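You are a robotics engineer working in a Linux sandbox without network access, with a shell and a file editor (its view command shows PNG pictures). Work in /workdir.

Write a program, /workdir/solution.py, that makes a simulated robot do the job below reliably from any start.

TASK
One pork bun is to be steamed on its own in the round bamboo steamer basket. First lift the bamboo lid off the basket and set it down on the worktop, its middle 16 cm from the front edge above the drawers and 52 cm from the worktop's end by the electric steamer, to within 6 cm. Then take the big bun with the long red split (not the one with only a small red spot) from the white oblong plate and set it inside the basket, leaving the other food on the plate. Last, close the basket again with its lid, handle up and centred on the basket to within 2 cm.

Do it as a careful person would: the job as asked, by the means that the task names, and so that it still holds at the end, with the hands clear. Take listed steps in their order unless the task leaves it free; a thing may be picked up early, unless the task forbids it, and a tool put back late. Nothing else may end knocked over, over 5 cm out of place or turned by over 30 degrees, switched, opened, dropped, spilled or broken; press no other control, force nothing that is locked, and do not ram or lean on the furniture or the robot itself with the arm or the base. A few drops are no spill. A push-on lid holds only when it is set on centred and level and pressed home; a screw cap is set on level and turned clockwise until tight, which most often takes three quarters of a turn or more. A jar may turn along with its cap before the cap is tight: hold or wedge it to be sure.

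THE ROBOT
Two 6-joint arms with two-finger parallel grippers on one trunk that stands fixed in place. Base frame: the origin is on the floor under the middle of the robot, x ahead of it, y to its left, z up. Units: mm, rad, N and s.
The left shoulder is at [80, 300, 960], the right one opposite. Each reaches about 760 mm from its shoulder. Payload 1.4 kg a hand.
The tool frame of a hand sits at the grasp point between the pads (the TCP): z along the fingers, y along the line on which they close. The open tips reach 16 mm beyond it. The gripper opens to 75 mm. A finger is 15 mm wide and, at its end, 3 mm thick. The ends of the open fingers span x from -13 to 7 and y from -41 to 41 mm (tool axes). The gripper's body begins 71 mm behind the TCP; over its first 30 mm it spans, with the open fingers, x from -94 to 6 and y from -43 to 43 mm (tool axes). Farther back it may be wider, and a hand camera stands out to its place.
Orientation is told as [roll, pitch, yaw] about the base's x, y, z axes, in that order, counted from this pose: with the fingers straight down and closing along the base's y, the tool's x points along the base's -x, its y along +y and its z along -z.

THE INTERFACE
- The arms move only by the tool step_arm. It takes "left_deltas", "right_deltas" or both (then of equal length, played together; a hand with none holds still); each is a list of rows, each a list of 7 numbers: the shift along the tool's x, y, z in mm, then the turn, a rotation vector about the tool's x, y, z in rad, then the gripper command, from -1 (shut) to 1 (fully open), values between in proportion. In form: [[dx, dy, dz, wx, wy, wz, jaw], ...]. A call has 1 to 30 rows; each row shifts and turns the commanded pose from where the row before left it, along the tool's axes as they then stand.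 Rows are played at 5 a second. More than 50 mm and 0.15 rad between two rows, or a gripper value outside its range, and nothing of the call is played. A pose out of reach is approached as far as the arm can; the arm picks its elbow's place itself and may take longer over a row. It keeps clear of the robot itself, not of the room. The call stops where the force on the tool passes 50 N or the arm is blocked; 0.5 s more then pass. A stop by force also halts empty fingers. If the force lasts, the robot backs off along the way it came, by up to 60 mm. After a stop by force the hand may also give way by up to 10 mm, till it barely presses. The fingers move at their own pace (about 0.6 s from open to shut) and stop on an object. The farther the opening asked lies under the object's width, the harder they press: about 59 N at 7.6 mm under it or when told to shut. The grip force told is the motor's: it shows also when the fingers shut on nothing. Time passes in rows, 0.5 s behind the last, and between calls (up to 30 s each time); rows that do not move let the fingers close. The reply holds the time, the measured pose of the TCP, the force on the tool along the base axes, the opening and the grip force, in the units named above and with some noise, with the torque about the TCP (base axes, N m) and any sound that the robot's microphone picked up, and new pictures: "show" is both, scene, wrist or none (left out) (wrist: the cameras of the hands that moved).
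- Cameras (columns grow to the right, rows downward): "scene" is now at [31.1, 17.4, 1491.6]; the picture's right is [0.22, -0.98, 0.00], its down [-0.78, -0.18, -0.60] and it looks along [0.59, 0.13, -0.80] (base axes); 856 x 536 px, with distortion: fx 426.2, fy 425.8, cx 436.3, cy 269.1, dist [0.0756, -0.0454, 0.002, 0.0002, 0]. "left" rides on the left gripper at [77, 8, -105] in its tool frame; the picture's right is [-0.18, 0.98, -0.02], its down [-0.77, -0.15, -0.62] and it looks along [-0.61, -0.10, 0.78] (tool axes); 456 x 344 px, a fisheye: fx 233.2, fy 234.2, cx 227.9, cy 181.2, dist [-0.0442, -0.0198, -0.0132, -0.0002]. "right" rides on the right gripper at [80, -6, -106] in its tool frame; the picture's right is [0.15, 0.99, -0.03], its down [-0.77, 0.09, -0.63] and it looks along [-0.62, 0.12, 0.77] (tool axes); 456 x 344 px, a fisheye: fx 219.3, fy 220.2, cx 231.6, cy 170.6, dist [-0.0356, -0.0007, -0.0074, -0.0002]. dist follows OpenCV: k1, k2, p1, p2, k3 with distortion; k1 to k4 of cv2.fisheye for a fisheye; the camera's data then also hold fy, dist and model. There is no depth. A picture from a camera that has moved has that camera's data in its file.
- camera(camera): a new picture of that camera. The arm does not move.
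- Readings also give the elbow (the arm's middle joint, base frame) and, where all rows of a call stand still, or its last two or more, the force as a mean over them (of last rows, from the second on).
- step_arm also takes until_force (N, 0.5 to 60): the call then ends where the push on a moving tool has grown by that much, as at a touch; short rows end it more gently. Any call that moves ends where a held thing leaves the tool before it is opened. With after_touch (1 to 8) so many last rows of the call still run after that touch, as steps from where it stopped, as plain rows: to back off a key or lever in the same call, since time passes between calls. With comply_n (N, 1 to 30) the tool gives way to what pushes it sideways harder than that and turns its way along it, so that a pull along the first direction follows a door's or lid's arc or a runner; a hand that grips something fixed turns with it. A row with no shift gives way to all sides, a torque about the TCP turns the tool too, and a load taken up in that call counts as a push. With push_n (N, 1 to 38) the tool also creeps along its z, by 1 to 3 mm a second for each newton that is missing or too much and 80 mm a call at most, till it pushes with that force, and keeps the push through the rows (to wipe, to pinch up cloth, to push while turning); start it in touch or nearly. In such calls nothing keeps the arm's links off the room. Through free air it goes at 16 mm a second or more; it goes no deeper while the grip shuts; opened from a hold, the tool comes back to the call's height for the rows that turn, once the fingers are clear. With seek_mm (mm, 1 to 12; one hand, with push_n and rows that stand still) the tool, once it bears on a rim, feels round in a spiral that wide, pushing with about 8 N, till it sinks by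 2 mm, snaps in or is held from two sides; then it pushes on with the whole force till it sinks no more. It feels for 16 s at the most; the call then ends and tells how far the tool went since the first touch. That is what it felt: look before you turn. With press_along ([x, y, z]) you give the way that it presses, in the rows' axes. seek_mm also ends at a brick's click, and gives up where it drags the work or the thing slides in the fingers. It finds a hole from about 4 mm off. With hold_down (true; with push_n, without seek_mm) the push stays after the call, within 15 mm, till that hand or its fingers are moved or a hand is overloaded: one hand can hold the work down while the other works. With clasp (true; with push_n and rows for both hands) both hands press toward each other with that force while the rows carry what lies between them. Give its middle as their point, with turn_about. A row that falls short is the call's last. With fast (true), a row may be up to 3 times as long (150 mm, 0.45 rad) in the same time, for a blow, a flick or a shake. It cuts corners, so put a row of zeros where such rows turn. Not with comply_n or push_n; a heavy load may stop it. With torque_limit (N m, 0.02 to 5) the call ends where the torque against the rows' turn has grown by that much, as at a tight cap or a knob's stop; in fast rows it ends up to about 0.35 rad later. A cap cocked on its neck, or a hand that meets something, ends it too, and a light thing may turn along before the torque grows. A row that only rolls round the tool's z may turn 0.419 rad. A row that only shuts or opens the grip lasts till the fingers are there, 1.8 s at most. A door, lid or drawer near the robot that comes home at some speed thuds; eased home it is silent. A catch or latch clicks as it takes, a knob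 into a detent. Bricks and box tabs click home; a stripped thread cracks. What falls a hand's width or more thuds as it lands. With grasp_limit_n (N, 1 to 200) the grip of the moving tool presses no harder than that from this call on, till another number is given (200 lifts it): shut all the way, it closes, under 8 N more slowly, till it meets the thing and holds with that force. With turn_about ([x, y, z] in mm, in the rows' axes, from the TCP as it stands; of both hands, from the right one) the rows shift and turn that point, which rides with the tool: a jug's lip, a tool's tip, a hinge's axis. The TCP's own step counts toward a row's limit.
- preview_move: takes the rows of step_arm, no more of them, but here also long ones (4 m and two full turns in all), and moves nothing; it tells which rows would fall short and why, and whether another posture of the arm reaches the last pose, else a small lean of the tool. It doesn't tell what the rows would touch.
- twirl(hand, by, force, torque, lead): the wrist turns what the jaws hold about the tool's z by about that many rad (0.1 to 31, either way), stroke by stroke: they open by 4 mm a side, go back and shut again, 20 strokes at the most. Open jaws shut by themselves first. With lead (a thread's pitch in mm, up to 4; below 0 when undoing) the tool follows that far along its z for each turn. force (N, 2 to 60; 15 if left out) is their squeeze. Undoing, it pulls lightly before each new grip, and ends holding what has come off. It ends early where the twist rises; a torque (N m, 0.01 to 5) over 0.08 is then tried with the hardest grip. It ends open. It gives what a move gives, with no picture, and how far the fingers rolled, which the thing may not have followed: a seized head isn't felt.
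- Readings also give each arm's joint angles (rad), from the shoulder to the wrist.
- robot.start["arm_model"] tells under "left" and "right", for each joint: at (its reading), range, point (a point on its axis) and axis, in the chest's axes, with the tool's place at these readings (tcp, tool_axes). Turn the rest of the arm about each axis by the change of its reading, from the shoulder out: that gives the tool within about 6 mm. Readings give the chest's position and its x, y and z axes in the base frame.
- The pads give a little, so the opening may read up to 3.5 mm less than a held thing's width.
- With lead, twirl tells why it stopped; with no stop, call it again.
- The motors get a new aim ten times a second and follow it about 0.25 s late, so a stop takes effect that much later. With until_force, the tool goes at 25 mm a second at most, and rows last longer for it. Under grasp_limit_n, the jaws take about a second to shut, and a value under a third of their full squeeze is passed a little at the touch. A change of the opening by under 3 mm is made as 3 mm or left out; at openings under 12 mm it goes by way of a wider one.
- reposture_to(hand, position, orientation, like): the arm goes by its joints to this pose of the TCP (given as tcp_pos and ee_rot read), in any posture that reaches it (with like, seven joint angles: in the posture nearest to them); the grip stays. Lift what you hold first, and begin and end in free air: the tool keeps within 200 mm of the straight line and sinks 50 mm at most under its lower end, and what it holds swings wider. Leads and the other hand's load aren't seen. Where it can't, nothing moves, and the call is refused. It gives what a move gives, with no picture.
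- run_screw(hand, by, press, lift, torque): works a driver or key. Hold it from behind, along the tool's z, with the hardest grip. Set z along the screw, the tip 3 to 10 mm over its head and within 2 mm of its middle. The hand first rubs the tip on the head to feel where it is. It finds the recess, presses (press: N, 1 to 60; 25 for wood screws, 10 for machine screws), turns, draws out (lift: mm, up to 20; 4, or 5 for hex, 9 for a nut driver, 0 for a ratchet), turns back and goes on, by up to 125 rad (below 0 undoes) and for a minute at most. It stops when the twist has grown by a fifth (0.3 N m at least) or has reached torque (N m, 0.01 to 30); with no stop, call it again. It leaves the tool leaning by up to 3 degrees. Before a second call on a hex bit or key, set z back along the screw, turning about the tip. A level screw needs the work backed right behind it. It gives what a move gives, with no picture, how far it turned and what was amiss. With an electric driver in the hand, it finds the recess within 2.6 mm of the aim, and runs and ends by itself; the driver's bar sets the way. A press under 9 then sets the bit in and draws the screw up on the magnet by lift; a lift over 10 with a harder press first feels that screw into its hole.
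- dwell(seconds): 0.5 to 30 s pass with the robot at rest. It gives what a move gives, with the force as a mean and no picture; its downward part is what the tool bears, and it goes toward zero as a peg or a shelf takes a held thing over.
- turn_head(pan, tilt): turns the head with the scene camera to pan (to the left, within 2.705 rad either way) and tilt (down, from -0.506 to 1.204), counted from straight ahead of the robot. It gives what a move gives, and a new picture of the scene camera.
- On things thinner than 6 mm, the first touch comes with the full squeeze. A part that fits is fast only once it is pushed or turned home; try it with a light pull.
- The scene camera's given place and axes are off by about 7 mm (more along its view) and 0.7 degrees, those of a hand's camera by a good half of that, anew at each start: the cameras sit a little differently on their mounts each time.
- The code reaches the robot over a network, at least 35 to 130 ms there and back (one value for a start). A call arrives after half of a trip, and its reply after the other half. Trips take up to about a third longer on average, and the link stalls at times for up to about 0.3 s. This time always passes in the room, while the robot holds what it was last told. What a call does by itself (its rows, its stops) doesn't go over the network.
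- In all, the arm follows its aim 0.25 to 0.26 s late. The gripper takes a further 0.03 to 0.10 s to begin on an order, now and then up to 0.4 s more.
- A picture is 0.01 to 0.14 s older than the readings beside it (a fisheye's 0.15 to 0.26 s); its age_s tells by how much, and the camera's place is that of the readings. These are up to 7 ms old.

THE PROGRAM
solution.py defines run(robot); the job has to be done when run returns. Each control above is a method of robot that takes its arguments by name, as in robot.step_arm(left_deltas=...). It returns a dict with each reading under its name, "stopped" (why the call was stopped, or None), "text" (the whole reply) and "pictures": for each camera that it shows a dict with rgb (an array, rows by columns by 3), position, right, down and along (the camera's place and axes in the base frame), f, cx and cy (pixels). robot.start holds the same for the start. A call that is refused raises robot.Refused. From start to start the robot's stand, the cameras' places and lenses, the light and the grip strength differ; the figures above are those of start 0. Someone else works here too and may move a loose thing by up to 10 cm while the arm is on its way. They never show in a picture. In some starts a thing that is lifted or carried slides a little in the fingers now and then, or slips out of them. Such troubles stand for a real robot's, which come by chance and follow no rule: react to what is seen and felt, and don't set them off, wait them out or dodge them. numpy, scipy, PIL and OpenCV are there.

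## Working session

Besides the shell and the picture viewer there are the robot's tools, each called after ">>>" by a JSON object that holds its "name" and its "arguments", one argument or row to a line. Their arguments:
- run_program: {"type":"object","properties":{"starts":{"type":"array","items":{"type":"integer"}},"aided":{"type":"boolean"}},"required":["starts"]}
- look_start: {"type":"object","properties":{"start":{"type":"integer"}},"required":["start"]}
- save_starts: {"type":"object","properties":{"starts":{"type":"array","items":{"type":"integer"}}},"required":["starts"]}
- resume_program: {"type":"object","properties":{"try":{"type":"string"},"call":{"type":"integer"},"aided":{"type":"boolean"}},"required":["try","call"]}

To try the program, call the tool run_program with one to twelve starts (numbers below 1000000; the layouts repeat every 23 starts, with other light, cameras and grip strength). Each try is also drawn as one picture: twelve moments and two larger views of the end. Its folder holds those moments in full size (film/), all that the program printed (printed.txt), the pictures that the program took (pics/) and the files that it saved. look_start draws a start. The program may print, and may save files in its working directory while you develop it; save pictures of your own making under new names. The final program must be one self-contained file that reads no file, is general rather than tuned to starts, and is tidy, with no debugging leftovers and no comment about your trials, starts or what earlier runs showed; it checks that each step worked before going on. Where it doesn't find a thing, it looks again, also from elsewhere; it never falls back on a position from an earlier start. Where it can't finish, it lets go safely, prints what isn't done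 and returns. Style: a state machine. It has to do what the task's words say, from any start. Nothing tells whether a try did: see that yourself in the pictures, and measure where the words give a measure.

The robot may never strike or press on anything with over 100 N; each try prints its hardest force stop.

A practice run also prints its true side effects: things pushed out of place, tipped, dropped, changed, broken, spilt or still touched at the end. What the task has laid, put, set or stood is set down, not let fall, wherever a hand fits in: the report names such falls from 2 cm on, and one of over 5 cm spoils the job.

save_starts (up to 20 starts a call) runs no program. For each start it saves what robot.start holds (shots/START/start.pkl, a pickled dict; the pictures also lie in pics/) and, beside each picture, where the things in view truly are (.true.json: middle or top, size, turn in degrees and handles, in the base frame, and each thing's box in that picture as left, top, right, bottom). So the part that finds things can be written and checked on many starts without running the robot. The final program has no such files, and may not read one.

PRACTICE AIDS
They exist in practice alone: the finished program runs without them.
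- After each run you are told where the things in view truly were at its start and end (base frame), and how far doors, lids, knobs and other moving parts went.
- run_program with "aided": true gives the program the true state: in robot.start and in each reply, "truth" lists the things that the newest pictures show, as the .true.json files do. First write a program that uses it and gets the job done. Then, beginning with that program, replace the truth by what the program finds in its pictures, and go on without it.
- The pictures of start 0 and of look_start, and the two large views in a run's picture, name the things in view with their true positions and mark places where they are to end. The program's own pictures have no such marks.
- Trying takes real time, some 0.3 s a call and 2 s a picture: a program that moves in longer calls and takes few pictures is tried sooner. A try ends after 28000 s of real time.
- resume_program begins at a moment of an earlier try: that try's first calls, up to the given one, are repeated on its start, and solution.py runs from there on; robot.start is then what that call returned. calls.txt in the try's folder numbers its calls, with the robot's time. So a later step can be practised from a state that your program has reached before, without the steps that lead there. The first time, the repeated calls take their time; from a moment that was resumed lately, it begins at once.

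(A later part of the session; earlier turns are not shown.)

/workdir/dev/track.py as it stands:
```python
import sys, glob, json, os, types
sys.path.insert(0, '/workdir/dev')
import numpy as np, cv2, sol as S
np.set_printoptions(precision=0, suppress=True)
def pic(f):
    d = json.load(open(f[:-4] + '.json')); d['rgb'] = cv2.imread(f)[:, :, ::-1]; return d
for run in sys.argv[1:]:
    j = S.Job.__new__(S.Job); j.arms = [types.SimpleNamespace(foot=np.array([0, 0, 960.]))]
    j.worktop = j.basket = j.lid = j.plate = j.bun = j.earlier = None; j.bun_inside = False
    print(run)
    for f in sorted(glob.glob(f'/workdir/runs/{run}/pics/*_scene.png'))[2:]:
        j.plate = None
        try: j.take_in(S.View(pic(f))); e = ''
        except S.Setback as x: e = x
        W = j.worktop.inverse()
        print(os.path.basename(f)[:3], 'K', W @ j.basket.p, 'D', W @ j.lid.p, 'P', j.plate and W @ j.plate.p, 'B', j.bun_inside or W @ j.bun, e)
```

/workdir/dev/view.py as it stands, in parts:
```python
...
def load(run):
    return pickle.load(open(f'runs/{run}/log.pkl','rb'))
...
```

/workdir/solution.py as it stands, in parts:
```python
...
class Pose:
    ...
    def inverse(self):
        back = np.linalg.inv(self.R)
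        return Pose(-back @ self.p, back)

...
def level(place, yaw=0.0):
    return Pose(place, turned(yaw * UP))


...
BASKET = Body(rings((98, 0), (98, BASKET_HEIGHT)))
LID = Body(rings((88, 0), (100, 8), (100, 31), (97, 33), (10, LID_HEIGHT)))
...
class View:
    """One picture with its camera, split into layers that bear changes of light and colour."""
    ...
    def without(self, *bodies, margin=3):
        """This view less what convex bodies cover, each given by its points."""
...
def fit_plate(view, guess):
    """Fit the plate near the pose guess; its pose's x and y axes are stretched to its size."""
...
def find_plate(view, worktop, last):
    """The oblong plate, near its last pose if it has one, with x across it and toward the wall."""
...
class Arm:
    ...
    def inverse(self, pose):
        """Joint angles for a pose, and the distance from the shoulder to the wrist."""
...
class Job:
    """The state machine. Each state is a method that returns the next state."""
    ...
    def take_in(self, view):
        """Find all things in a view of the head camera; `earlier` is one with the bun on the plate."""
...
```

View /workdir/tmp/a.png

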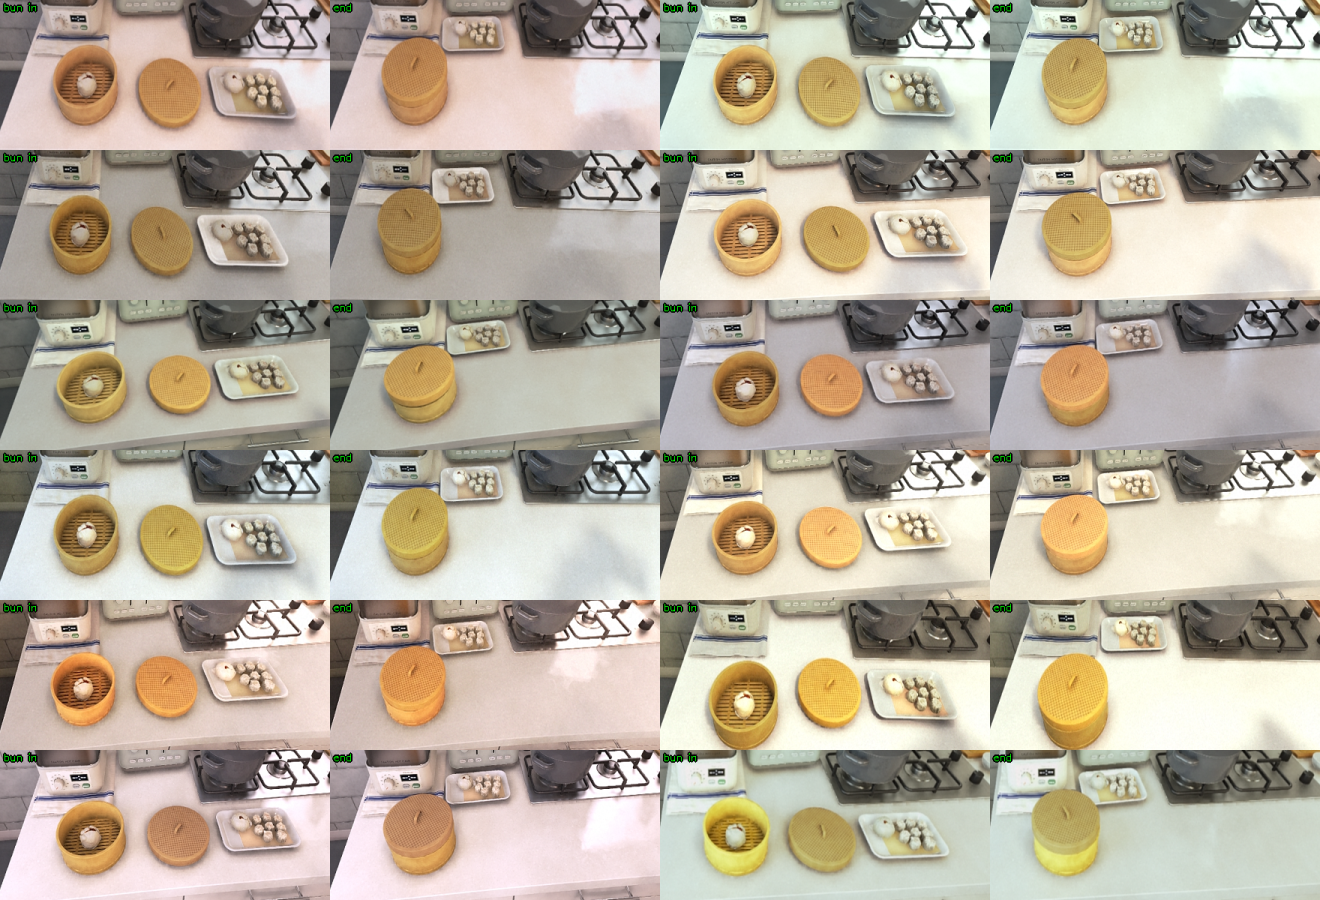

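>>> {"name": "run_program", "arguments": {
  "starts": [397,398,399,400,401,402,403,404,405,406,407,408]
}}

```text
start 397: the program ran to its end; ended at 451 s after 293 calls; force stops 0; side effects: none; picture: runs/056_start397/film.png
truly, at the start (base frame, mm): bamboo basket lid middle [589.0, 172.0, 996.0], turned -84.0 degrees; front worktop strip top [627.0, -407.0, 907.0], turned -84.0 degrees; split pork bun middle [782.0, 49.0, 929.0]; bamboo steamer top [589.0, 172.0, 923.0], turned -84.0 degrees; bamboo steamer middle [589.0, 172.0, 942.0], turned -84.0 degrees; top middle unit pan drawer middle [736.0, -397.0, 776.0], slid to 0.0 (shut 0.0, open 475.0); top left unit drawer middle [679.0, 151.0, 777.0], slid to 0.0 (shut 0.0, open 475.0)
truly, at the end (base frame, mm): bamboo basket lid middle [542.0, 251.0, 996.0], turned -5.0 degrees; front worktop strip top [627.0, -407.0, 907.0], turned -84.0 degrees; bamboo steamer middle [540.0, 251.0, 942.0], turned -84.0 degrees
truly, parts that move: top middle unit pan drawer slides from 0 (shut) to 475 (open) mm: 0 at the start, 0 to 0 on the way, 0 at the end; top left unit drawer slides from 0 (shut) to 475 (open) mm: 0 at the start, 0 to 0 on the way, 0 at the end; start button slides from 0 (shut) to 2 (open) mm: -0 at the start, -0 to -0 on the way, -0 at the end; keep-warm button slides from 0 (shut) to 2 (open) mm: -0 at the start, -0 to -0 on the way, -0 at the end; steamer timer knob turns from 0 (shut) to 270 (open) degrees: 0 at the start, 0 to 0 on the way, 0 at the end; left browning dial turns from 0 (shut) to 240 (open) degrees: 48 at the start, 48 to 48 on the way, 48 at the end; right stop button slides from 0 (shut) to 2 (open) mm: -0 at the start, -0 to -0 on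 the way, -0 at the end; left reheat button slides from 0 (shut) to 2 (open) mm: -0 at the start, -0 to -0 on the way, -0 at the end
place_bun: the basket is not seen where it was
Done: the split bun is in the basket and the lid is on.

start 398: the program ran to its end; ended at 379 s after 278 calls; force stops 0; side effects: none; picture: runs/056_start398/film.png
truly, at the start (base frame, mm): bamboo basket lid middle [504.0, 73.0, 993.0], turned -87.0 degrees; front worktop strip top [510.0, -507.0, 904.0], turned -87.0 degrees; split pork bun middle [689.0, -60.0, 927.0]; bamboo steamer middle [504.0, 73.0, 939.0], turned -87.0 degrees; steamer timer knob middle [678.0, 206.0, 977.0], turned to 0.0 degrees (shut 0.0, open 270.0); top middle unit pan drawer middle [620.0, -503.0, 773.0], slid to 0.0 (shut 0.0, open 475.0); shumai dumpling middle [696.0, -175.0, 921.0]; keep-warm button middle [688.0, 154.0, 959.0], slid to -0.0 (shut 0.0, open 2.0); shumai dumpling middle [694.0, -134.0, 921.0]; start button middle [689.0, 119.0, 959.0], slid to -0.0 (shut 0.0, open 2.0); shumai dumpling middle [725.0, -182.0, 920.0]; top left unit drawer middle [593.0, 46.0, 774.0], slid to 0.0 (shut 0.0, open 475.0); shumai dumpling middle [726.0, -145.0, 922.0]; baking paper middle [724.0, -129.0, 910.0], its own corners [[664.0, -56.0, 912.0], [678.0, -210.0, 916.0], [783.0, -202.0, 914.0], [770.0, -47.0, 910.0]], 100% lying open
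truly, at the end (base frame, mm): bamboo basket lid middle [506.0, 74.0, 993.0], turned -140.0 degrees; front worktop strip top [510.0, -507.0, 904.0], turned -87.0 degrees; split pork bun middle [506.0, 78.0, 936.0]; bamboo steamer middle [504.0, 73.0, 939.0], turned -87.0 degrees
truly, parts that move: steamer timer knob turns from 0 (shut) to 270 (open) degrees: 0 at the start, 0 to 0 on the way, 0 at the end; top middle unit pan drawer slides from 0 (shut) to 475 (open) mm: 0 at the start, 0 to 0 on the way, 0 at the end; keep-warm button slides from 0 (shut) to 2 (open) mm: -0 at the start, -0 to -0 on the way, -0 at the end; start button slides from 0 (shut) to 2 (open) mm: -0 at the start, -0 to -0 on the way, -0 at the end; top left unit drawer slides from 0 (shut) to 475 (open) mm: 0 at the start, 0 to 0 on the way, 0 at the end; left browning dial turns from 0 (shut) to 240 (open) degrees: 48 at the start, 48 to 48 on the way, 48 at the end; left stop button slides from 0 (shut) to 2 (open) mm: -0 at the start, -0 to -0 on the way, -0 at the end; left reheat button slides from 0 (shut) to 2 (open) mm: -0 at the start, -0 to -0 on the way, -0 at the end
Done: the split bun is in the basket and the lid is on.

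start 399: the program ran to its end; ended at 398 s after 236 calls; force stops 0; side effects: none; picture: runs/056_start399/film.png
truly, at the start (base frame, mm): bamboo basket lid middle [488.0, 135.0, 991.0], turned -86.0 degrees; front worktop strip top [508.0, -445.0, 902.0], turned -86.0 degrees; split pork bun middle [676.0, 6.0, 924.0]; bamboo steamer top [488.0, 135.0, 918.0], turned -86.0 degrees; bamboo steamer middle [488.0, 135.0, 938.0], turned -86.0 degrees; top middle unit pan drawer middle [617.0, -438.0, 771.0], slid to 0.0 (shut 0.0, open 475.0); shumai dumpling middle [686.0, -108.0, 919.0]; shumai dumpling middle [683.0, -67.0, 919.0]; shumai dumpling middle [715.0, -114.0, 918.0]
truly, at the end (base frame, mm): bamboo basket lid middle [452.0, 200.0, 991.0], turned -14.0 degrees; front worktop strip top [508.0, -445.0, 902.0], turned -86.0 degrees; bamboo steamer middle [450.0, 200.0, 938.0], turned -86.0 degrees
truly, parts that move: top middle unit pan drawer slides from 0 (shut) to 475 (open) mm: 0 at the start, 0 to 0 on the way, 0 at the end; start button slides from 0 (shut) to 2 (open) mm: -0 at the start, -0 to -0 on the way, -0 at the end; top left unit drawer slides from 0 (shut) to 475 (open) mm: 0 at the start, 0 to 0 on the way, 0 at the end; keep-warm button slides from 0 (shut) to 2 (open) mm: -0 at the start, -0 to -0 on the way, -0 at the end; steamer timer knob turns from 0 (shut) to 270 (open) degrees: 0 at the start, 0 to 0 on the way, 0 at the end; left browning dial turns from 0 (shut) to 240 (open) degrees: 48 at the start, 48 to 48 on the way, 48 at the end; right stop button slides from 0 (shut) to 2 (open) mm: -0 at the start, -0 to -0 on the way, -0 at the end; left stop button slides from 0 (shut) to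 2 (open) mm: -0 at the start, -0 to -0 on the way, -0 at the end
place_bun: the basket is not seen where it was
Done: the split bun is in the basket and the lid is on.

start 400: the program ran to its end; ended at 353 s after 209 calls; force stops 0; side effects: none; picture: runs/056_start400/film.png
truly, at the start (base frame, mm): bamboo basket lid middle [483.0, 142.0, 979.0], turned -84.0 degrees; front worktop strip top [516.0, -437.0, 890.0], turned -84.0 degrees; split pork bun middle [675.0, 18.0, 913.0]; bamboo steamer top [483.0, 142.0, 906.0], turned -84.0 degrees; bamboo steamer middle [483.0, 142.0, 926.0], turned -84.0 degrees; top middle unit pan drawer middle [625.0, -427.0, 760.0], slid to 0.0 (shut 0.0, open 475.0); shumai dumpling middle [687.0, -96.0, 908.0]; shumai dumpling middle [683.0, -55.0, 908.0]
truly, at the end (base frame, mm): bamboo basket lid middle [485.0, 145.0, 979.0], turned -20.0 degrees; front worktop strip top [516.0, -437.0, 890.0], turned -84.0 degrees; bamboo steamer middle [483.0, 143.0, 926.0], turned -85.0 degrees; steamer timer knob middle [651.0, 284.0, 963.0], turned to 0.0 degrees (shut 0.0, open 270.0)
truly, parts that move: top middle unit pan drawer slides from 0 (shut) to 475 (open) mm: 0 at the start, 0 to 0 on the way, 0 at the end; start button slides from 0 (shut) to 2 (open) mm: -0 at the start, -0 to -0 on the way, -0 at the end; top left unit drawer slides from 0 (shut) to 475 (open) mm: 0 at the start, 0 to 0 on the way, 0 at the end; keep-warm button slides from 0 (shut) to 2 (open) mm: -0 at the start, -0 to -0 on the way, -0 at the end; steamer timer knob turns from 0 (shut) to 270 (open) degrees: 0 at the start, 0 to 0 on the way, 0 at the end; left browning dial turns from 0 (shut) to 240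 (open) degrees: 48 at the start, 48 to 48 on the way, 48 at the end; left stop button slides from 0 (shut) to 2 (open) mm: -0 at the start, -0 to -0 on the way, -0 at the end; right stop button slides from 0 (shut) to 2 (open) mm: -0 at the start, -0 to -0 on the way, -0 at the end
Done: the split bun is in the basket and the lid is on.

start 401: the program ran to its end; ended at 411 s after 231 calls; force stops 0; side effects: none; picture: runs/056_start401/film.png
truly, at the start (base frame, mm): bamboo basket lid middle [542.0, 114.0, 994.0], turned -94.0 degrees; front worktop strip top [475.0, -463.0, 905.0], turned -94.0 degrees; split pork bun middle [709.0, -42.0, 928.0]; bamboo steamer middle [542.0, 114.0, 941.0], turned -94.0 degrees; top middle unit pan drawer middle [584.0, -472.0, 775.0], slid to 0.0 (shut 0.0, open 475.0); top left unit drawer middle [627.0, 76.0, 775.0], slid to 0.0 (shut 0.0, open 475.0); shumai dumpling middle [702.0, -157.0, 922.0]; shumai dumpling middle [704.0, -116.0, 923.0]; shumai dumpling middle [729.0, -167.0, 922.0]; steamer timer knob middle [732.0, 224.0, 978.0], turned to 0.0 degrees (shut 0.0, open 270.0)
truly, at the end (base frame, mm): bamboo basket lid middle [523.0, 180.0, 994.0], turned -15.0 degrees; front worktop strip top [475.0, -463.0, 905.0], turned -94.0 degrees; bamboo steamer middle [522.0, 180.0, 941.0], turned -95.0 degrees; top middle unit pan drawer middle [584.0, -472.0, 775.0], slid to 0.0 (shut 0.0, open 475.0)
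truly, parts that move: top middle unit pan drawer slides from 0 (shut) to 475 (open) mm: 0 at the start, 0 to 0 on the way, 0 at the end; top left unit drawer slides from 0 (shut) to 475 (open) mm: 0 at the start, 0 to 0 on the way, 0 at the end; steamer timer knob turns from 0 (shut) to 270 (open) degrees: 0 at the start, 0 to 0 on the way, 0 at the end; keep-warm button slides from 0 (shut) to 2 (open) mm: -0 at the start, -0 to -0 on the way, -0 at the end; start button slides from 0 (shut) to 2 (open) mm: -0 at the start, -0 to -0 on the way, -0 at the end; left browning dial turns from 0 (shut) to 240 (open) degrees: 48 at the start, 48 to 48 on the way, 48 at the end; right browning dial turns from 0 (shut) to 240 (open) degrees: 48 at the start, 48 to 48 on the way, 48 at the end; right stop button slides from 0 (shut) to 2 (open) mm: -0 at the start, -0 to -0 on the way, -0 at the end
place_bun: the basket is not seen where it was
Done: the split bun is in the basket and the lid is on.

start 402: the program ran to its end; ended at 376 s after 232 calls; force stops 0; side effects: none; picture: runs/056_start402/film.png
truly, at the start (base frame, mm): bamboo basket lid middle [558.0, 210.0, 998.0], turned -92.0 degrees; split pork bun middle [730.0, 61.0, 931.0]; bamboo steamer top [558.0, 210.0, 925.0], turned -92.0 degrees; bamboo steamer middle [558.0, 210.0, 945.0], turned -92.0 degrees; top middle unit pan drawer middle [623.0, -374.0, 778.0], slid to 0.0 (shut 0.0, open 475.0); top left unit drawer middle [644.0, 176.0, 779.0], slid to 0.0 (shut 0.0, open 475.0); second left unit drawer middle [644.0, 176.0, 637.0], slid to 0.0 (shut 0.0, open 475.0); steamer timer knob middle [743.0, 328.0, 982.0], turned to 0.0 degrees (shut 0.0, open 270.0)
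truly, at the end (base frame, mm): bamboo basket lid middle [559.0, 210.0, 998.0], turned -9.0 degrees; front worktop strip top [513.0, -369.0, 909.0], turned -92.0 degrees; bamboo steamer middle [557.0, 210.0, 945.0], turned -90.0 degrees
truly, parts that move: top middle unit pan drawer slides from 0 (shut) to 475 (open) mm: 0 at the start, 0 to 0 on the way, 0 at the end; top left unit drawer slides from 0 (shut) to 475 (open) mm: 0 at the start, 0 to 0 on the way, 0 at the end; second left unit drawer slides from 0 (shut) to 475 (open) mm: 0 at the start, 0 to 0 on the way, 0 at the end; steamer timer knob turns from 0 (shut) to 270 (open) degrees: 0 at the start, 0 to 0 on the way, 0 at the end; keep-warm button slides from 0 (shut) to 2 (open) mm: -0 at the start, -0 to -0 on the way, -0 at the end; start button slides from 0 (shut) to 2 (open) mm: -0 at the start, -0 to -0 on the way, -0 at the end; left browning dial turns from 0 (shut) to 240 (open) degrees: 48 at the start, 48 to 48 on the way, 48 at the end; left stop button slides from 0 (shut) to 2 (open) mm: -0 at the start, -0 to -0 on the way, -0 at the end
Done: the split bun is in the basket and the lid is on.

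start 403: the program ran to its end; ended at 356 s after 250 calls; force stops 0; side effects: none; picture: runs/056_start403/film.png
truly, at the start (base frame, mm): bamboo basket lid middle [628.0, -37.0, 992.0], turned -87.0 degrees; front worktop strip top [633.0, -617.0, 903.0], turned -87.0 degrees; split pork bun middle [813.0, -171.0, 926.0]; bamboo steamer middle [628.0, -37.0, 939.0], turned -87.0 degrees; top left unit drawer middle [717.0, -64.0, 773.0], slid to 0.0 (shut 0.0, open 475.0); shumai dumpling middle [819.0, -285.0, 921.0]; shumai dumpling middle [817.0, -244.0, 921.0]; shumai dumpling middle [840.0, -222.0, 921.0]
truly, at the end (base frame, mm): bamboo basket lid middle [628.0, -38.0, 992.0], turned -156.0 degrees; front worktop strip top [633.0, -617.0, 903.0], turned -87.0 degrees; split pork bun middle [629.0, -34.0, 936.0]; bamboo steamer middle [627.0, -36.0, 939.0], turned -92.0 degrees
truly, parts that move: top left unit drawer slides from 0 (shut) to 475 (open) mm: 0 at the start, 0 to 0 on the way, 0 at the end; start button slides from 0 (shut) to 2 (open) mm: -0 at the start, -0 to -0 on the way, -0 at the end; keep-warm button slides from 0 (shut) to 2 (open) mm: -0 at the start, -0 to -0 on the way, -0 at the end; steamer timer knob turns from 0 (shut) to 270 (open) degrees: 0 at the start, 0 to 0 on the way, 0 at the end; left browning dial turns from 0 (shut) to 240 (open) degrees: 48 at the start, 48 to 48 on the way, 48 at the end; left stop button slides from 0 (shut) to 2 (open) mm: -0 at the start, -0 to -0 on the way, -0 at the end; top middle unit pan drawer slides from 0 (shut) to 475 (open) mm: 0 at the start, 0 to 0 on the way, 0 at the end; left reheat button slides from 0 (shut) to 2 (open) mm: -0 at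 the start, -0 to -0 on the way, -0 at the end
Done: the split bun is in the basket and the lid is on.

start 404: the program ran to its end; ended at 385 s after 259 calls; force stops 0; side effects: none; picture: runs/056_start404/film.png
truly, at the start (base frame, mm): bamboo basket lid middle [506.0, 142.0, 998.0], turned -90.0 degrees; front worktop strip top [481.0, -438.0, 909.0], turned -90.0 degrees; split pork bun middle [684.0, -1.0, 932.0]; bamboo steamer top [506.0, 142.0, 925.0], turned -90.0 degrees; bamboo steamer middle [506.0, 142.0, 945.0], turned -90.0 degrees; top middle unit pan drawer middle [591.0, -439.0, 778.0], slid to 0.0 (shut 0.0, open 475.0); top left unit drawer middle [594.0, 111.0, 779.0], slid to 0.0 (shut 0.0, open 475.0); steamer timer knob middle [687.0, 266.0, 982.0], turned to 0.0 degrees (shut 0.0, open 270.0); keep-warm button middle [695.0, 214.0, 964.0], slid to -0.0 (shut 0.0, open 2.0); start button middle [694.0, 179.0, 964.0], slid to -0.0 (shut 0.0, open 2.0); second left unit drawer middle [594.0, 111.0, 638.0], slid to 0.0 (shut 0.0, open 475.0)
truly, at the end (base frame, mm): bamboo basket lid middle [511.0, 143.0, 998.0], turned -19.0 degrees; front worktop strip top [481.0, -438.0, 909.0], turned -90.0 degrees; bamboo steamer middle [508.0, 143.0, 945.0], turned -90.0 degrees; top middle unit pan drawer middle [591.0, -439.0, 778.0], slid to 0.0 (shut 0.0, open 475.0)
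truly, parts that move: top middle unit pan drawer slides from 0 (shut) to 475 (open) mm: 0 at the start, 0 to 0 on the way, 0 at the end; top left unit drawer slides from 0 (shut) to 475 (open) mm: 0 at the start, 0 to 0 on the way, 0 at the end; steamer timer knob turns from 0 (shut) to 270 (open) degrees: 0 at the start, 0 to 0 on the way, 0 at the end; keep-warm button slides from 0 (shut) to 2 (open) mm: -0 at the start, -0 to -0 on the way, -0 at the end; start button slides from 0 (shut) to 2 (open) mm: -0 at the start, -0 to -0 on the way, -0 at the end; second left unit drawer slides from 0 (shut) to 475 (open) mm: 0 at the start, 0 to 0 on the way, 0 at the end; left browning dial turns from 0 (shut) to 240 (open) degrees: 48 at the start, 48 to 48 on the way, 48 at the end; left stop button slides from 0 (shut) to 2 (open) mm: -0 at the start, -0 to -0 on the way, -0 at the end
Done: the split bun is in the basket and the lid is on.

start 405: the program ran to its end; ended at 411 s after 255 calls; force stops 0; side effects: none; picture: runs/056_start405/film.png
truly, at the start (base frame, mm): bamboo basket lid middle [494.0, 65.0, 982.0], turned -91.0 degrees; front worktop strip top [458.0, -514.0, 893.0], turned -91.0 degrees; split pork bun middle [669.0, -81.0, 916.0]; bamboo steamer middle [494.0, 65.0, 929.0], turned -91.0 degrees; steamer timer knob middle [678.0, 186.0, 966.0], turned to 0.0 degrees (shut 0.0, open 270.0); keep-warm button middle [684.0, 133.0, 948.0], slid to -0.0 (shut 0.0, open 2.0); top middle unit pan drawer middle [568.0, -518.0, 762.0], slid to 0.0 (shut 0.0, open 475.0); start button middle [683.0, 98.0, 948.0], slid to -0.0 (shut 0.0, open 2.0)
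truly, at the end (base frame, mm): bamboo basket lid middle [498.0, 64.0, 982.0], turned 152.0 degrees; front worktop strip top [458.0, -514.0, 893.0], turned -91.0 degrees; bamboo steamer middle [495.0, 65.0, 929.0], turned -92.0 degrees; top middle unit pan drawer middle [568.0, -518.0, 762.0], slid to 0.0 (shut 0.0, open 475.0)
truly, parts that move: steamer timer knob turns from 0 (shut) to 270 (open) degrees: 0 at the start, 0 to 0 on the way, 0 at the end; keep-warm button slides from 0 (shut) to 2 (open) mm: -0 at the start, -0 to -0 on the way, -0 at the end; top middle unit pan drawer slides from 0 (shut) to 475 (open) mm: 0 at the start, 0 to 0 on the way, 0 at the end; start button slides from 0 (shut) to 2 (open) mm: -0 at the start, -0 to -0 on the way, -0 at the end; top left unit drawer slides from 0 (shut) to 475 (open) mm: 0 at the start, 0 to 0 on the way, 0 at the end; left browning dial turns from 0 (shut) to 240 (open) degrees: 48 at the start, 48 to 48 on the way, 48 at the end; left stop button slides from 0 (shut) to 2 (open) mm: -0 at the start, -0 to -0 on the way, -0 at the end; left reheat button slides from 0 (shut) to 2 (open) mm: -0 at the start, -0 to -0 on the way, -0 at the end
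Done: the split bun is in the basket and the lid is on.

start 406: the program ran to its end; ended at 366 s after 237 calls; force stops 0; side effects: none; picture: runs/056_start406/film.png
truly, at the start (base frame, mm): bamboo basket lid middle [526.0, 209.0, 990.0], turned -84.0 degrees; front worktop strip top [566.0, -370.0, 901.0], turned -84.0 degrees; split pork bun middle [719.0, 86.0, 924.0]; bamboo steamer top [526.0, 209.0, 917.0], turned -84.0 degrees; bamboo steamer middle [526.0, 209.0, 936.0], turned -84.0 degrees; top left unit drawer middle [616.0, 187.0, 771.0], slid to 0.0 (shut 0.0, open 475.0); top middle unit pan drawer middle [675.0, -359.0, 770.0], slid to 0.0 (shut 0.0, open 475.0); steamer timer knob middle [692.0, 352.0, 974.0], turned to 0.0 degrees (shut 0.0, open 270.0); keep-warm button middle [705.0, 301.0, 956.0], slid to -0.0 (shut 0.0, open 2.0); start button middle [708.0, 266.0, 956.0], slid to -0.0 (shut 0.0, open 2.0); second left unit drawer middle [616.0, 187.0, 629.0], slid to 0.0 (shut 0.0, open 475.0)
truly, at the end (base frame, mm): bamboo basket lid middle [525.0, 211.0, 990.0], turned -11.0 degrees; front worktop strip top [566.0, -370.0, 901.0], turned -84.0 degrees; bamboo steamer middle [524.0, 209.0, 936.0], turned -82.0 degrees
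truly, parts that move: top left unit drawer slides from 0 (shut) to 475 (open) mm: 0 at the start, 0 to 0 on the way, 0 at the end; top middle unit pan drawer slides from 0 (shut) to 475 (open) mm: 0 at the start, 0 to 0 on the way, 0 at the end; steamer timer knob turns from 0 (shut) to 270 (open) degrees: 0 at the start, 0 to 0 on the way, 0 at the end; keep-warm button slides from 0 (shut) to 2 (open) mm: -0 at the start, -0 to -0 on the way, -0 at the end; start button slides from 0 (shut) to 2 (open) mm: -0 at the start, -0 to -0 on the way, -0 at the end; second left unit drawer slides from 0 (shut) to 475 (open) mm: 0 at the start, 0 to 0 on the way, 0 at the end; left browning dial turns from 0 (shut) to 240 (open) degrees: 48 at the start, 48 to 48 on the way, 48 at the end; left stop button slides from 0 (shut) to 2 (open) mm: -0 at the start, -0 to -0 on the way, -0 at the end
Done: the split bun is in the basket and the lid is on.

start 407: the program ran to its end; ended at 334 s after 207 calls; force stops 0; side effects: none; picture: runs/056_start407/film.png
truly, at the start (base frame, mm): bamboo basket lid middle [452.0, 126.0, 995.0], turned -91.0 degrees; front worktop strip top [423.0, -453.0, 906.0], turned -91.0 degrees; split pork bun middle [629.0, -18.0, 929.0]; bamboo steamer middle [452.0, 126.0, 942.0], turned -91.0 degrees; steamer timer knob middle [633.0, 249.0, 979.0], turned to 0.0 degrees (shut 0.0, open 270.0); keep-warm button middle [640.0, 196.0, 961.0], slid to -0.0 (shut 0.0, open 2.0); start button middle [639.0, 161.0, 961.0], slid to -0.0 (shut 0.0, open 2.0); top middle unit pan drawer middle [532.0, -455.0, 775.0], slid to 0.0 (shut 0.0, open 475.0); top left unit drawer middle [539.0, 95.0, 776.0], slid to 0.0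 (shut 0.0, open 475.0)
truly, at the end (base frame, mm): bamboo basket lid middle [452.0, 123.0, 995.0], turned -24.0 degrees; front worktop strip top [423.0, -453.0, 906.0], turned -91.0 degrees; bamboo steamer middle [451.0, 125.0, 942.0], turned -90.0 degrees; top middle unit pan drawer middle [532.0, -455.0, 775.0], slid to 0.0 (shut 0.0, open 475.0); dutch oven lid middle [706.0, -389.0, 1064.0], turned -53.0 degrees
truly, parts that move: steamer timer knob turns from 0 (shut) to 270 (open) degrees: 0 at the start, 0 to 0 on the way, 0 at the end; keep-warm button slides from 0 (shut) to 2 (open) mm: -0 at the start, -0 to -0 on the way, -0 at the end; start button slides from 0 (shut) to 2 (open) mm: -0 at the start, -0 to -0 on the way, -0 at the end; top middle unit pan drawer slides from 0 (shut) to 475 (open) mm: 0 at the start, 0 to 0 on the way, 0 at the end; top left unit drawer slides from 0 (shut) to 475 (open) mm: 0 at the start, 0 to 0 on the way, 0 at the end; left browning dial turns from 0 (shut) to 240 (open) degrees: 48 at the start, 48 to 48 on the way, 48 at the end; left stop button slides from 0 (shut) to 2 (open) mm: -0 at the start, -0 to -0 on the way, -0 at the end; right stop button slides from 0 (shut) to 2 (open) mm: -0 at the start, -0 to -0 on the way, -0 at the end
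Done: the split bun is in the basket and the lid is on.

start 408: the program ran to its end; ended at 408 s after 230 calls; force stops 0; side effects: none; picture: runs/056_start408/film.png
truly, at the start (base frame, mm): bamboo basket lid middle [473.0, 113.0, 997.0], turned -86.0 degrees; front worktop strip top [495.0, -467.0, 908.0], turned -86.0 degrees; split pork bun middle [662.0, -15.0, 931.0]; bamboo steamer top [473.0, 113.0, 924.0], turned -86.0 degrees; bamboo steamer middle [473.0, 113.0, 944.0], turned -86.0 degrees; top middle unit pan drawer middle [605.0, -460.0, 777.0], slid to 0.0 (shut 0.0, open 475.0)
truly, at the end (base frame, mm): bamboo basket lid middle [421.0, 183.0, 997.0], turned -20.0 degrees; front worktop strip top [495.0, -467.0, 908.0], turned -86.0 degrees; bamboo steamer middle [417.0, 183.0, 944.0], turned -87.0 degrees; top middle unit pan drawer middle [605.0, -460.0, 777.0], slid to 0.0 (shut 0.0, open 475.0); steamer timer knob middle [643.0, 251.0, 981.0], turned to 0.0 degrees (shut 0.0, open 270.0)
truly, parts that move: top middle unit pan drawer slides from 0 (shut) to 475 (open) mm: 0 at the start, 0 to 0 on the way, 0 at the end; start button slides from 0 (shut) to 2 (open) mm: -0 at the start, -0 to -0 on the way, -0 at the end; top left unit drawer slides from 0 (shut) to 475 (open) mm: 0 at the start, 0 to 0 on the way, 0 at the end; keep-warm button slides from 0 (shut) to 2 (open) mm: -0 at the start, -0 to -0 on the way, -0 at the end; steamer timer knob turns from 0 (shut) to 270 (open) degrees: 0 at the start, 0 to 0 on the way, 0 at the end; left browning dial turns from 0 (shut) to 240 (open) degrees: 48 at the start, 48 to 48 on the way, 48 at the end; left stop button slides from 0 (shut) to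 2 (open) mm: -0 at the start, -0 to -0 on the way, -0 at the end; right browning dial turns from 0 (shut) to 240 (open) degrees: 48 at the start, 48 to 48 on the way, 48 at the end
place_bun: the basket is not seen where it was
Done: the split bun is in the basket and the lid is on.
```

```bash
cd /workdir && OMP_NUM_THREADS=1 python3 dev/check.py 056; for r in 397 398 402 404 405; do OMP_NUM_THREADS=1 python3 dev/track.py 056_start$r | sed 's/  */ /g; s/P \[[^]]*\]//' | cut -c1-110; done; for r in runs/056*; do echo -n "$(basename $r) looks $(ls $r/pics/*_scene.png | wc -l); "; done; cmp solution.py tmp/solution_v3.py && echo final-is-v3; python3 - <<'E'
import cv2, numpy as np
a, b = (cv2.imread(f'/workdir/tmp/sheet{k}.png')[:, 440:] for k in (0, 1))
cv2.imwrite('/workdir/tmp/a.png', cv2.resize(np.hstack([a, b]), None, fx=0.85, fy=0.85, interpolation=cv2.INTER_AREA))
E
```

```text
397 lid laid 135/498; plate off 3 mm 1 deg
398 lid laid 159/517; plate off 10 mm 1 deg
399 lid laid 166/518; plate off 4 mm 0 deg
400 lid laid 153/517; plate off 9 mm -1 deg
401 lid laid 160/515; plate off 13 mm 4 deg
402 lid laid 159/518; plate off 12 mm 3 deg
403 lid laid 156/516; plate off 361 mm 86 deg
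404 lid laid 164/518; plate off 10 mm 2 deg
405 lid laid 160/511; plate off 4 mm 0 deg
406 lid laid 158/520; plate off 6 mm 1 deg
407 lid laid 168/523; plate off 11 mm 1 deg
408 lid laid 177/523; plate off 16 mm 1 deg
056_start397
010 K [ 166. -250. 0.] D [ 166. -250. 63.]  B [ 348. -393. 6.] 
056 K [ 166. -250. 0.] D [ 166. -250. 63.]  B [ 135. -730. 6.] 
097 K [ 166. -249. 0.] D [ 136. -498. -0.]  B [ 135. -730. 6.] 
137 K [ 166. -250. 0.] D [ 136. -498. 0.]  B [ 92. -448. 35.] 
177 K [ 125. -166. 0.] D [ 137. -497. 0.]  B [ 92. -451. 35.] 
217 K [ 125. -166. 0.] D [ 137. -497. 0.]  B True 
290 K [ 125. -167. 0.] D [ 127. -167. 63.]  B True 
331 K [ 125. -167. 0.] D [ 127. -167. 63.]  B True 
056_start398
010 K [ 166. -248. 0.] D [ 167. -248. 63.]  B [ 349. -394. 6.] 
050 K [ 166. -248. 0.] D [ 166. -248. 63.]  B [ 133. -724. 6.] 
095 K [ 166. -248. 0.] D [ 160. -515. -0.]  B [ 133. -725. 6.] 
137 K [ 166. -248. 0.] D [ 160. -515. 0.]  B True 
279 K [ 166. -248. 0.] D [ 168. -246. 63.]  B True 
314 K [ 166. -248. 0.] D [ 169. -247. 63.]  B True 
056_start402
010 K [ 164. -252. 0.] D [ 164. -252. 63.]  B [ 343. -396. 6.] 
055 K [ 163. -252. 0.] D [ 164. -252. 63.]  B [ 125. -721. 6.] 
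096 K [ 163. -252. 0.] D [ 157. -520. -0.]  B [ 125. -721. 6.] 
132 K [ 163. -252. 0.] D [ 157. -520. 0.]  B [ 100. -481. 35.] 
175 K [ 163. -252. 0.] D [ 157. -520. 0.]  B True 
232 K [ 163. -252. 0.] D [ 165. -252. 63.]  B True 
266 K [ 163. -252. 0.] D [ 165. -253. 63.]  B True 
056_start404
010 K [ 164. -248. 0.] D [ 164. -249. 63.]  B [ 347. -392. 6.] 
050 K [ 164. -248. 0.] D [ 164. -249. 63.]  B [ 133. -723. 6.] 
091 K [ 164. -248. 0.] D [ 162. -516. -0.]  B [ 133. -723. 6.] 
129 K [ 164. -248. 0.] D [ 162. -516. 0.]  B True 
262 K [ 165. -247. 0.] D [ 168. -248. 63.]  B True 
296 K [ 165. -248. 0.] D [ 169. -248. 63.]  B True 
056_start405
007 K [ 164. -252. 0.] D [ 164. -252. 64.]  B [ 342. -392. 6.] 
049 K [ 164. -252. 0.] D [ 163. -252. 63.]  B [ 129. -725. 6.] 
096 K [ 164. -252. 0.] D [ 159. -513. -0.]  B [ 129. -725. 6.] 
134 K [ 164. -251. 0.] D [ 159. -513. -0.]  B True 
190 K [ 164. -251. 0.] D [ 171. -249. 65.]  B True 
253 K [ 164. -251. 0.] D [ 166. -253. 64.]  B True 
291 K [ 164. -251. 0.] D [ 167. -254. 64.]  B True 
056_start397 looks 10; 056_start398 looks 8; 056_start399 looks 9; 056_start400 looks 8; 056_start401 looks 9; 056_start402 looks 9; 056_start403 looks 8; 056_start404 looks 8; 056_start405 looks 9; 056_start406 looks 8; 056_start407 looks 8; 056_start408 looks 9; final-is-v3
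```

View /workdir/tmp/a.png

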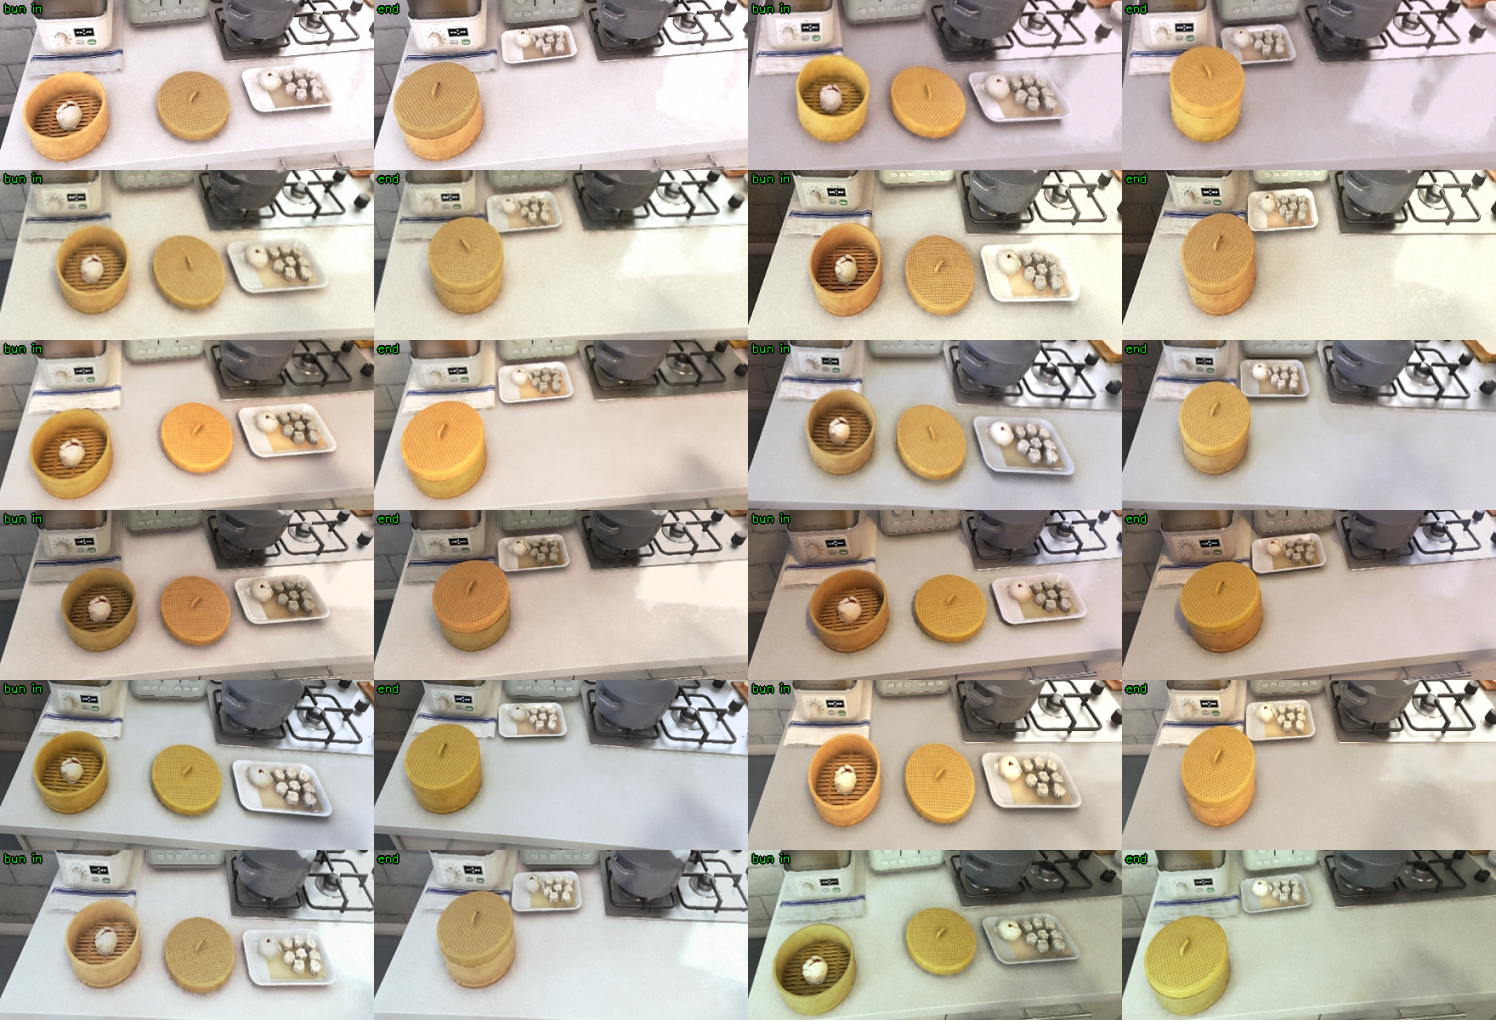

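```bash
cd /workdir && OMP_NUM_THREADS=1 python3 - <<'E'
import sys, glob, json, types, numpy as np, cv2
sys.path.insert(0, 'dev'); import sol as S
np.set_printoptions(precision=0, suppress=True)
def pic(f):
    d = json.load(open(f[:-4] + '.json')); d['rgb'] = cv2.imread(f)[:, :, ::-1]; return d
j = S.Job.__new__(S.Job); j.arms = [types.SimpleNamespace(foot=np.array([0, 0, 960.]))]
j.worktop = j.basket = j.lid = j.plate = j.bun = j.earlier = None; j.bun_inside = False
for f in sorted(glob.glob('runs/056_start403/pics/*_scene.png'))[2:]:
    v = S.View(pic(f)); j.take_in(v); W = j.worktop.inverse()
    around = v.without(j.basket @ S.BASKET.points, j.lid @ S.LID.points)
    g = S.find_plate(around, j.worktop, None)
    a, b = (S.fit_plate(around, S.level(p.p, p.yaw)) for p in (j.plate, g))
    print(f[-13:-10], 'tracked', W @ j.plate.p, '%.0f deg m %.2f s %.0f' % ((j.plate.yaw - j.worktop.yaw) / S.DEG, a.match, a.score), '| free search', W @ g.p, 'm %.2f s %.0f' % (b.match, b.score))
E
grep -h "^look" runs/04[0-9]*/printed.txt runs/05[46]*/printed.txt | sort | uniq -c; tail -4 solution.py; grep -c "#" solution.py; grep -n "#" solution.py | cut -c1-100
```

```text
010 tracked [ 382. -436.    0.] 2 deg m 0.85 s 85 | free search [ 382. -436.    0.] m 0.85 s 85
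      4 look: the plate is not in sight


def run(robot):
    Job(robot).run()
11
35:# ---------------------------------------------------------------- geometry
149:# ---------------------------------------------------------------- seeing
515:# ---------------------------------------------------------------- the arms
547:    # kinematics
622:    # motion
716:    # the hand's camera
771:# ---------------------------------------------------------------- choosing grips
904:# ---------------------------------------------------------------- the job
934:    # states
1119:    # what is known
1202:    # shared steps
Traceback (most recent call last):
  File "<stdin>", line 9, in <module>
  File "/workdir/dev/sol.py", line 1179, in take_in
    self.plate = find_plate(around, self.worktop, self.plate)
                 ~~~~~~~~~~^^^^^^^^^^^^^^^^^^^^^^^^^^^^^^^^^^
  File "/workdir/dev/sol.py", line 394, in find_plate
    raise Setback('the plate is not in sight')
sol.Setback: the plate is not in sight
```

```bash
cd /workdir && OMP_NUM_THREADS=1 python3 - <<'E'
import sys, glob, json, types, numpy as np, cv2
sys.path.insert(0, 'dev'); import sol as S
np.set_printoptions(precision=0, suppress=True)
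def pic(f):
    d = json.load(open(f[:-4] + '.json')); d['rgb'] = cv2.imread(f)[:, :, ::-1]; return d
j = S.Job.__new__(S.Job); j.arms = [types.SimpleNamespace(foot=np.array([0, 0, 960.]))]
j.worktop = j.basket = j.lid = j.plate = j.bun = j.earlier = None; j.bun_inside = False
fs = sorted(glob.glob('runs/056_start403/pics/*_scene.png'))[2:]
for f in fs[0], fs[-1]:
    v = S.View(pic(f)); j.take_in(v); W = j.worktop.inverse()
    print(f[-13:-10], W @ j.plate.p, '%.0f deg' % ((j.plate.yaw - j.worktop.yaw) / S.DEG)); j.bun_inside = True
E
grep -l "^look" runs/04[0-9]*/printed.txt runs/05[46]*/printed.txt; cmp solution.py tmp/solution_v3.py && echo "solution.py is the version last run"
```

```text
010 [ 382. -436.    0.] 2 deg
286 [ 372. -433.    0.] 1 deg
runs/040_start210/printed.txt
solution.py is the version last run
```

```bash
cd /workdir && for r in $(ls -d runs/00[0-4]*); do echo "$r calls $(wc -l < $r/calls.txt) $(ls $r | tr '\n' ' ' | cut -c1-70) | $(head -c 100 $r/printed.txt | tr '\n' ' ')"; done; grep -l "left the tool" runs/039*/printed.txt runs/040*/printed.txt runs/04[789]*/printed.txt runs/05[46]*/printed.txt | tr '\n' ' '; echo; ls -d runs/039* runs/040* runs/04[789]* runs/054* | wc -l
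```

```text
runs/003_start0 calls 22 calls.txt film film.png log.pkl pics printed.txt solution.py  | <class 'list'> ['Refused', '__class__', '__copy__', '__deepcopy__', '__delattr__', '__dict__', '__di
runs/004_start0 calls 29 calls.txt film film.png log.pkl pics printed.txt solution.py  | up left t 1.4 cmd [ 307.3  302.6 1004.2] err [ 0.   0.  -3.2] [-0.    0.8   0.11] F [-2.4, 0.1, -2.7
runs/039_start200/printed.txt runs/040_start206/printed.txt runs/048_start215/printed.txt runs/049_start305/printed.txt runs/049_start310/printed.txt runs/054_start313/printed.txt 
50
```

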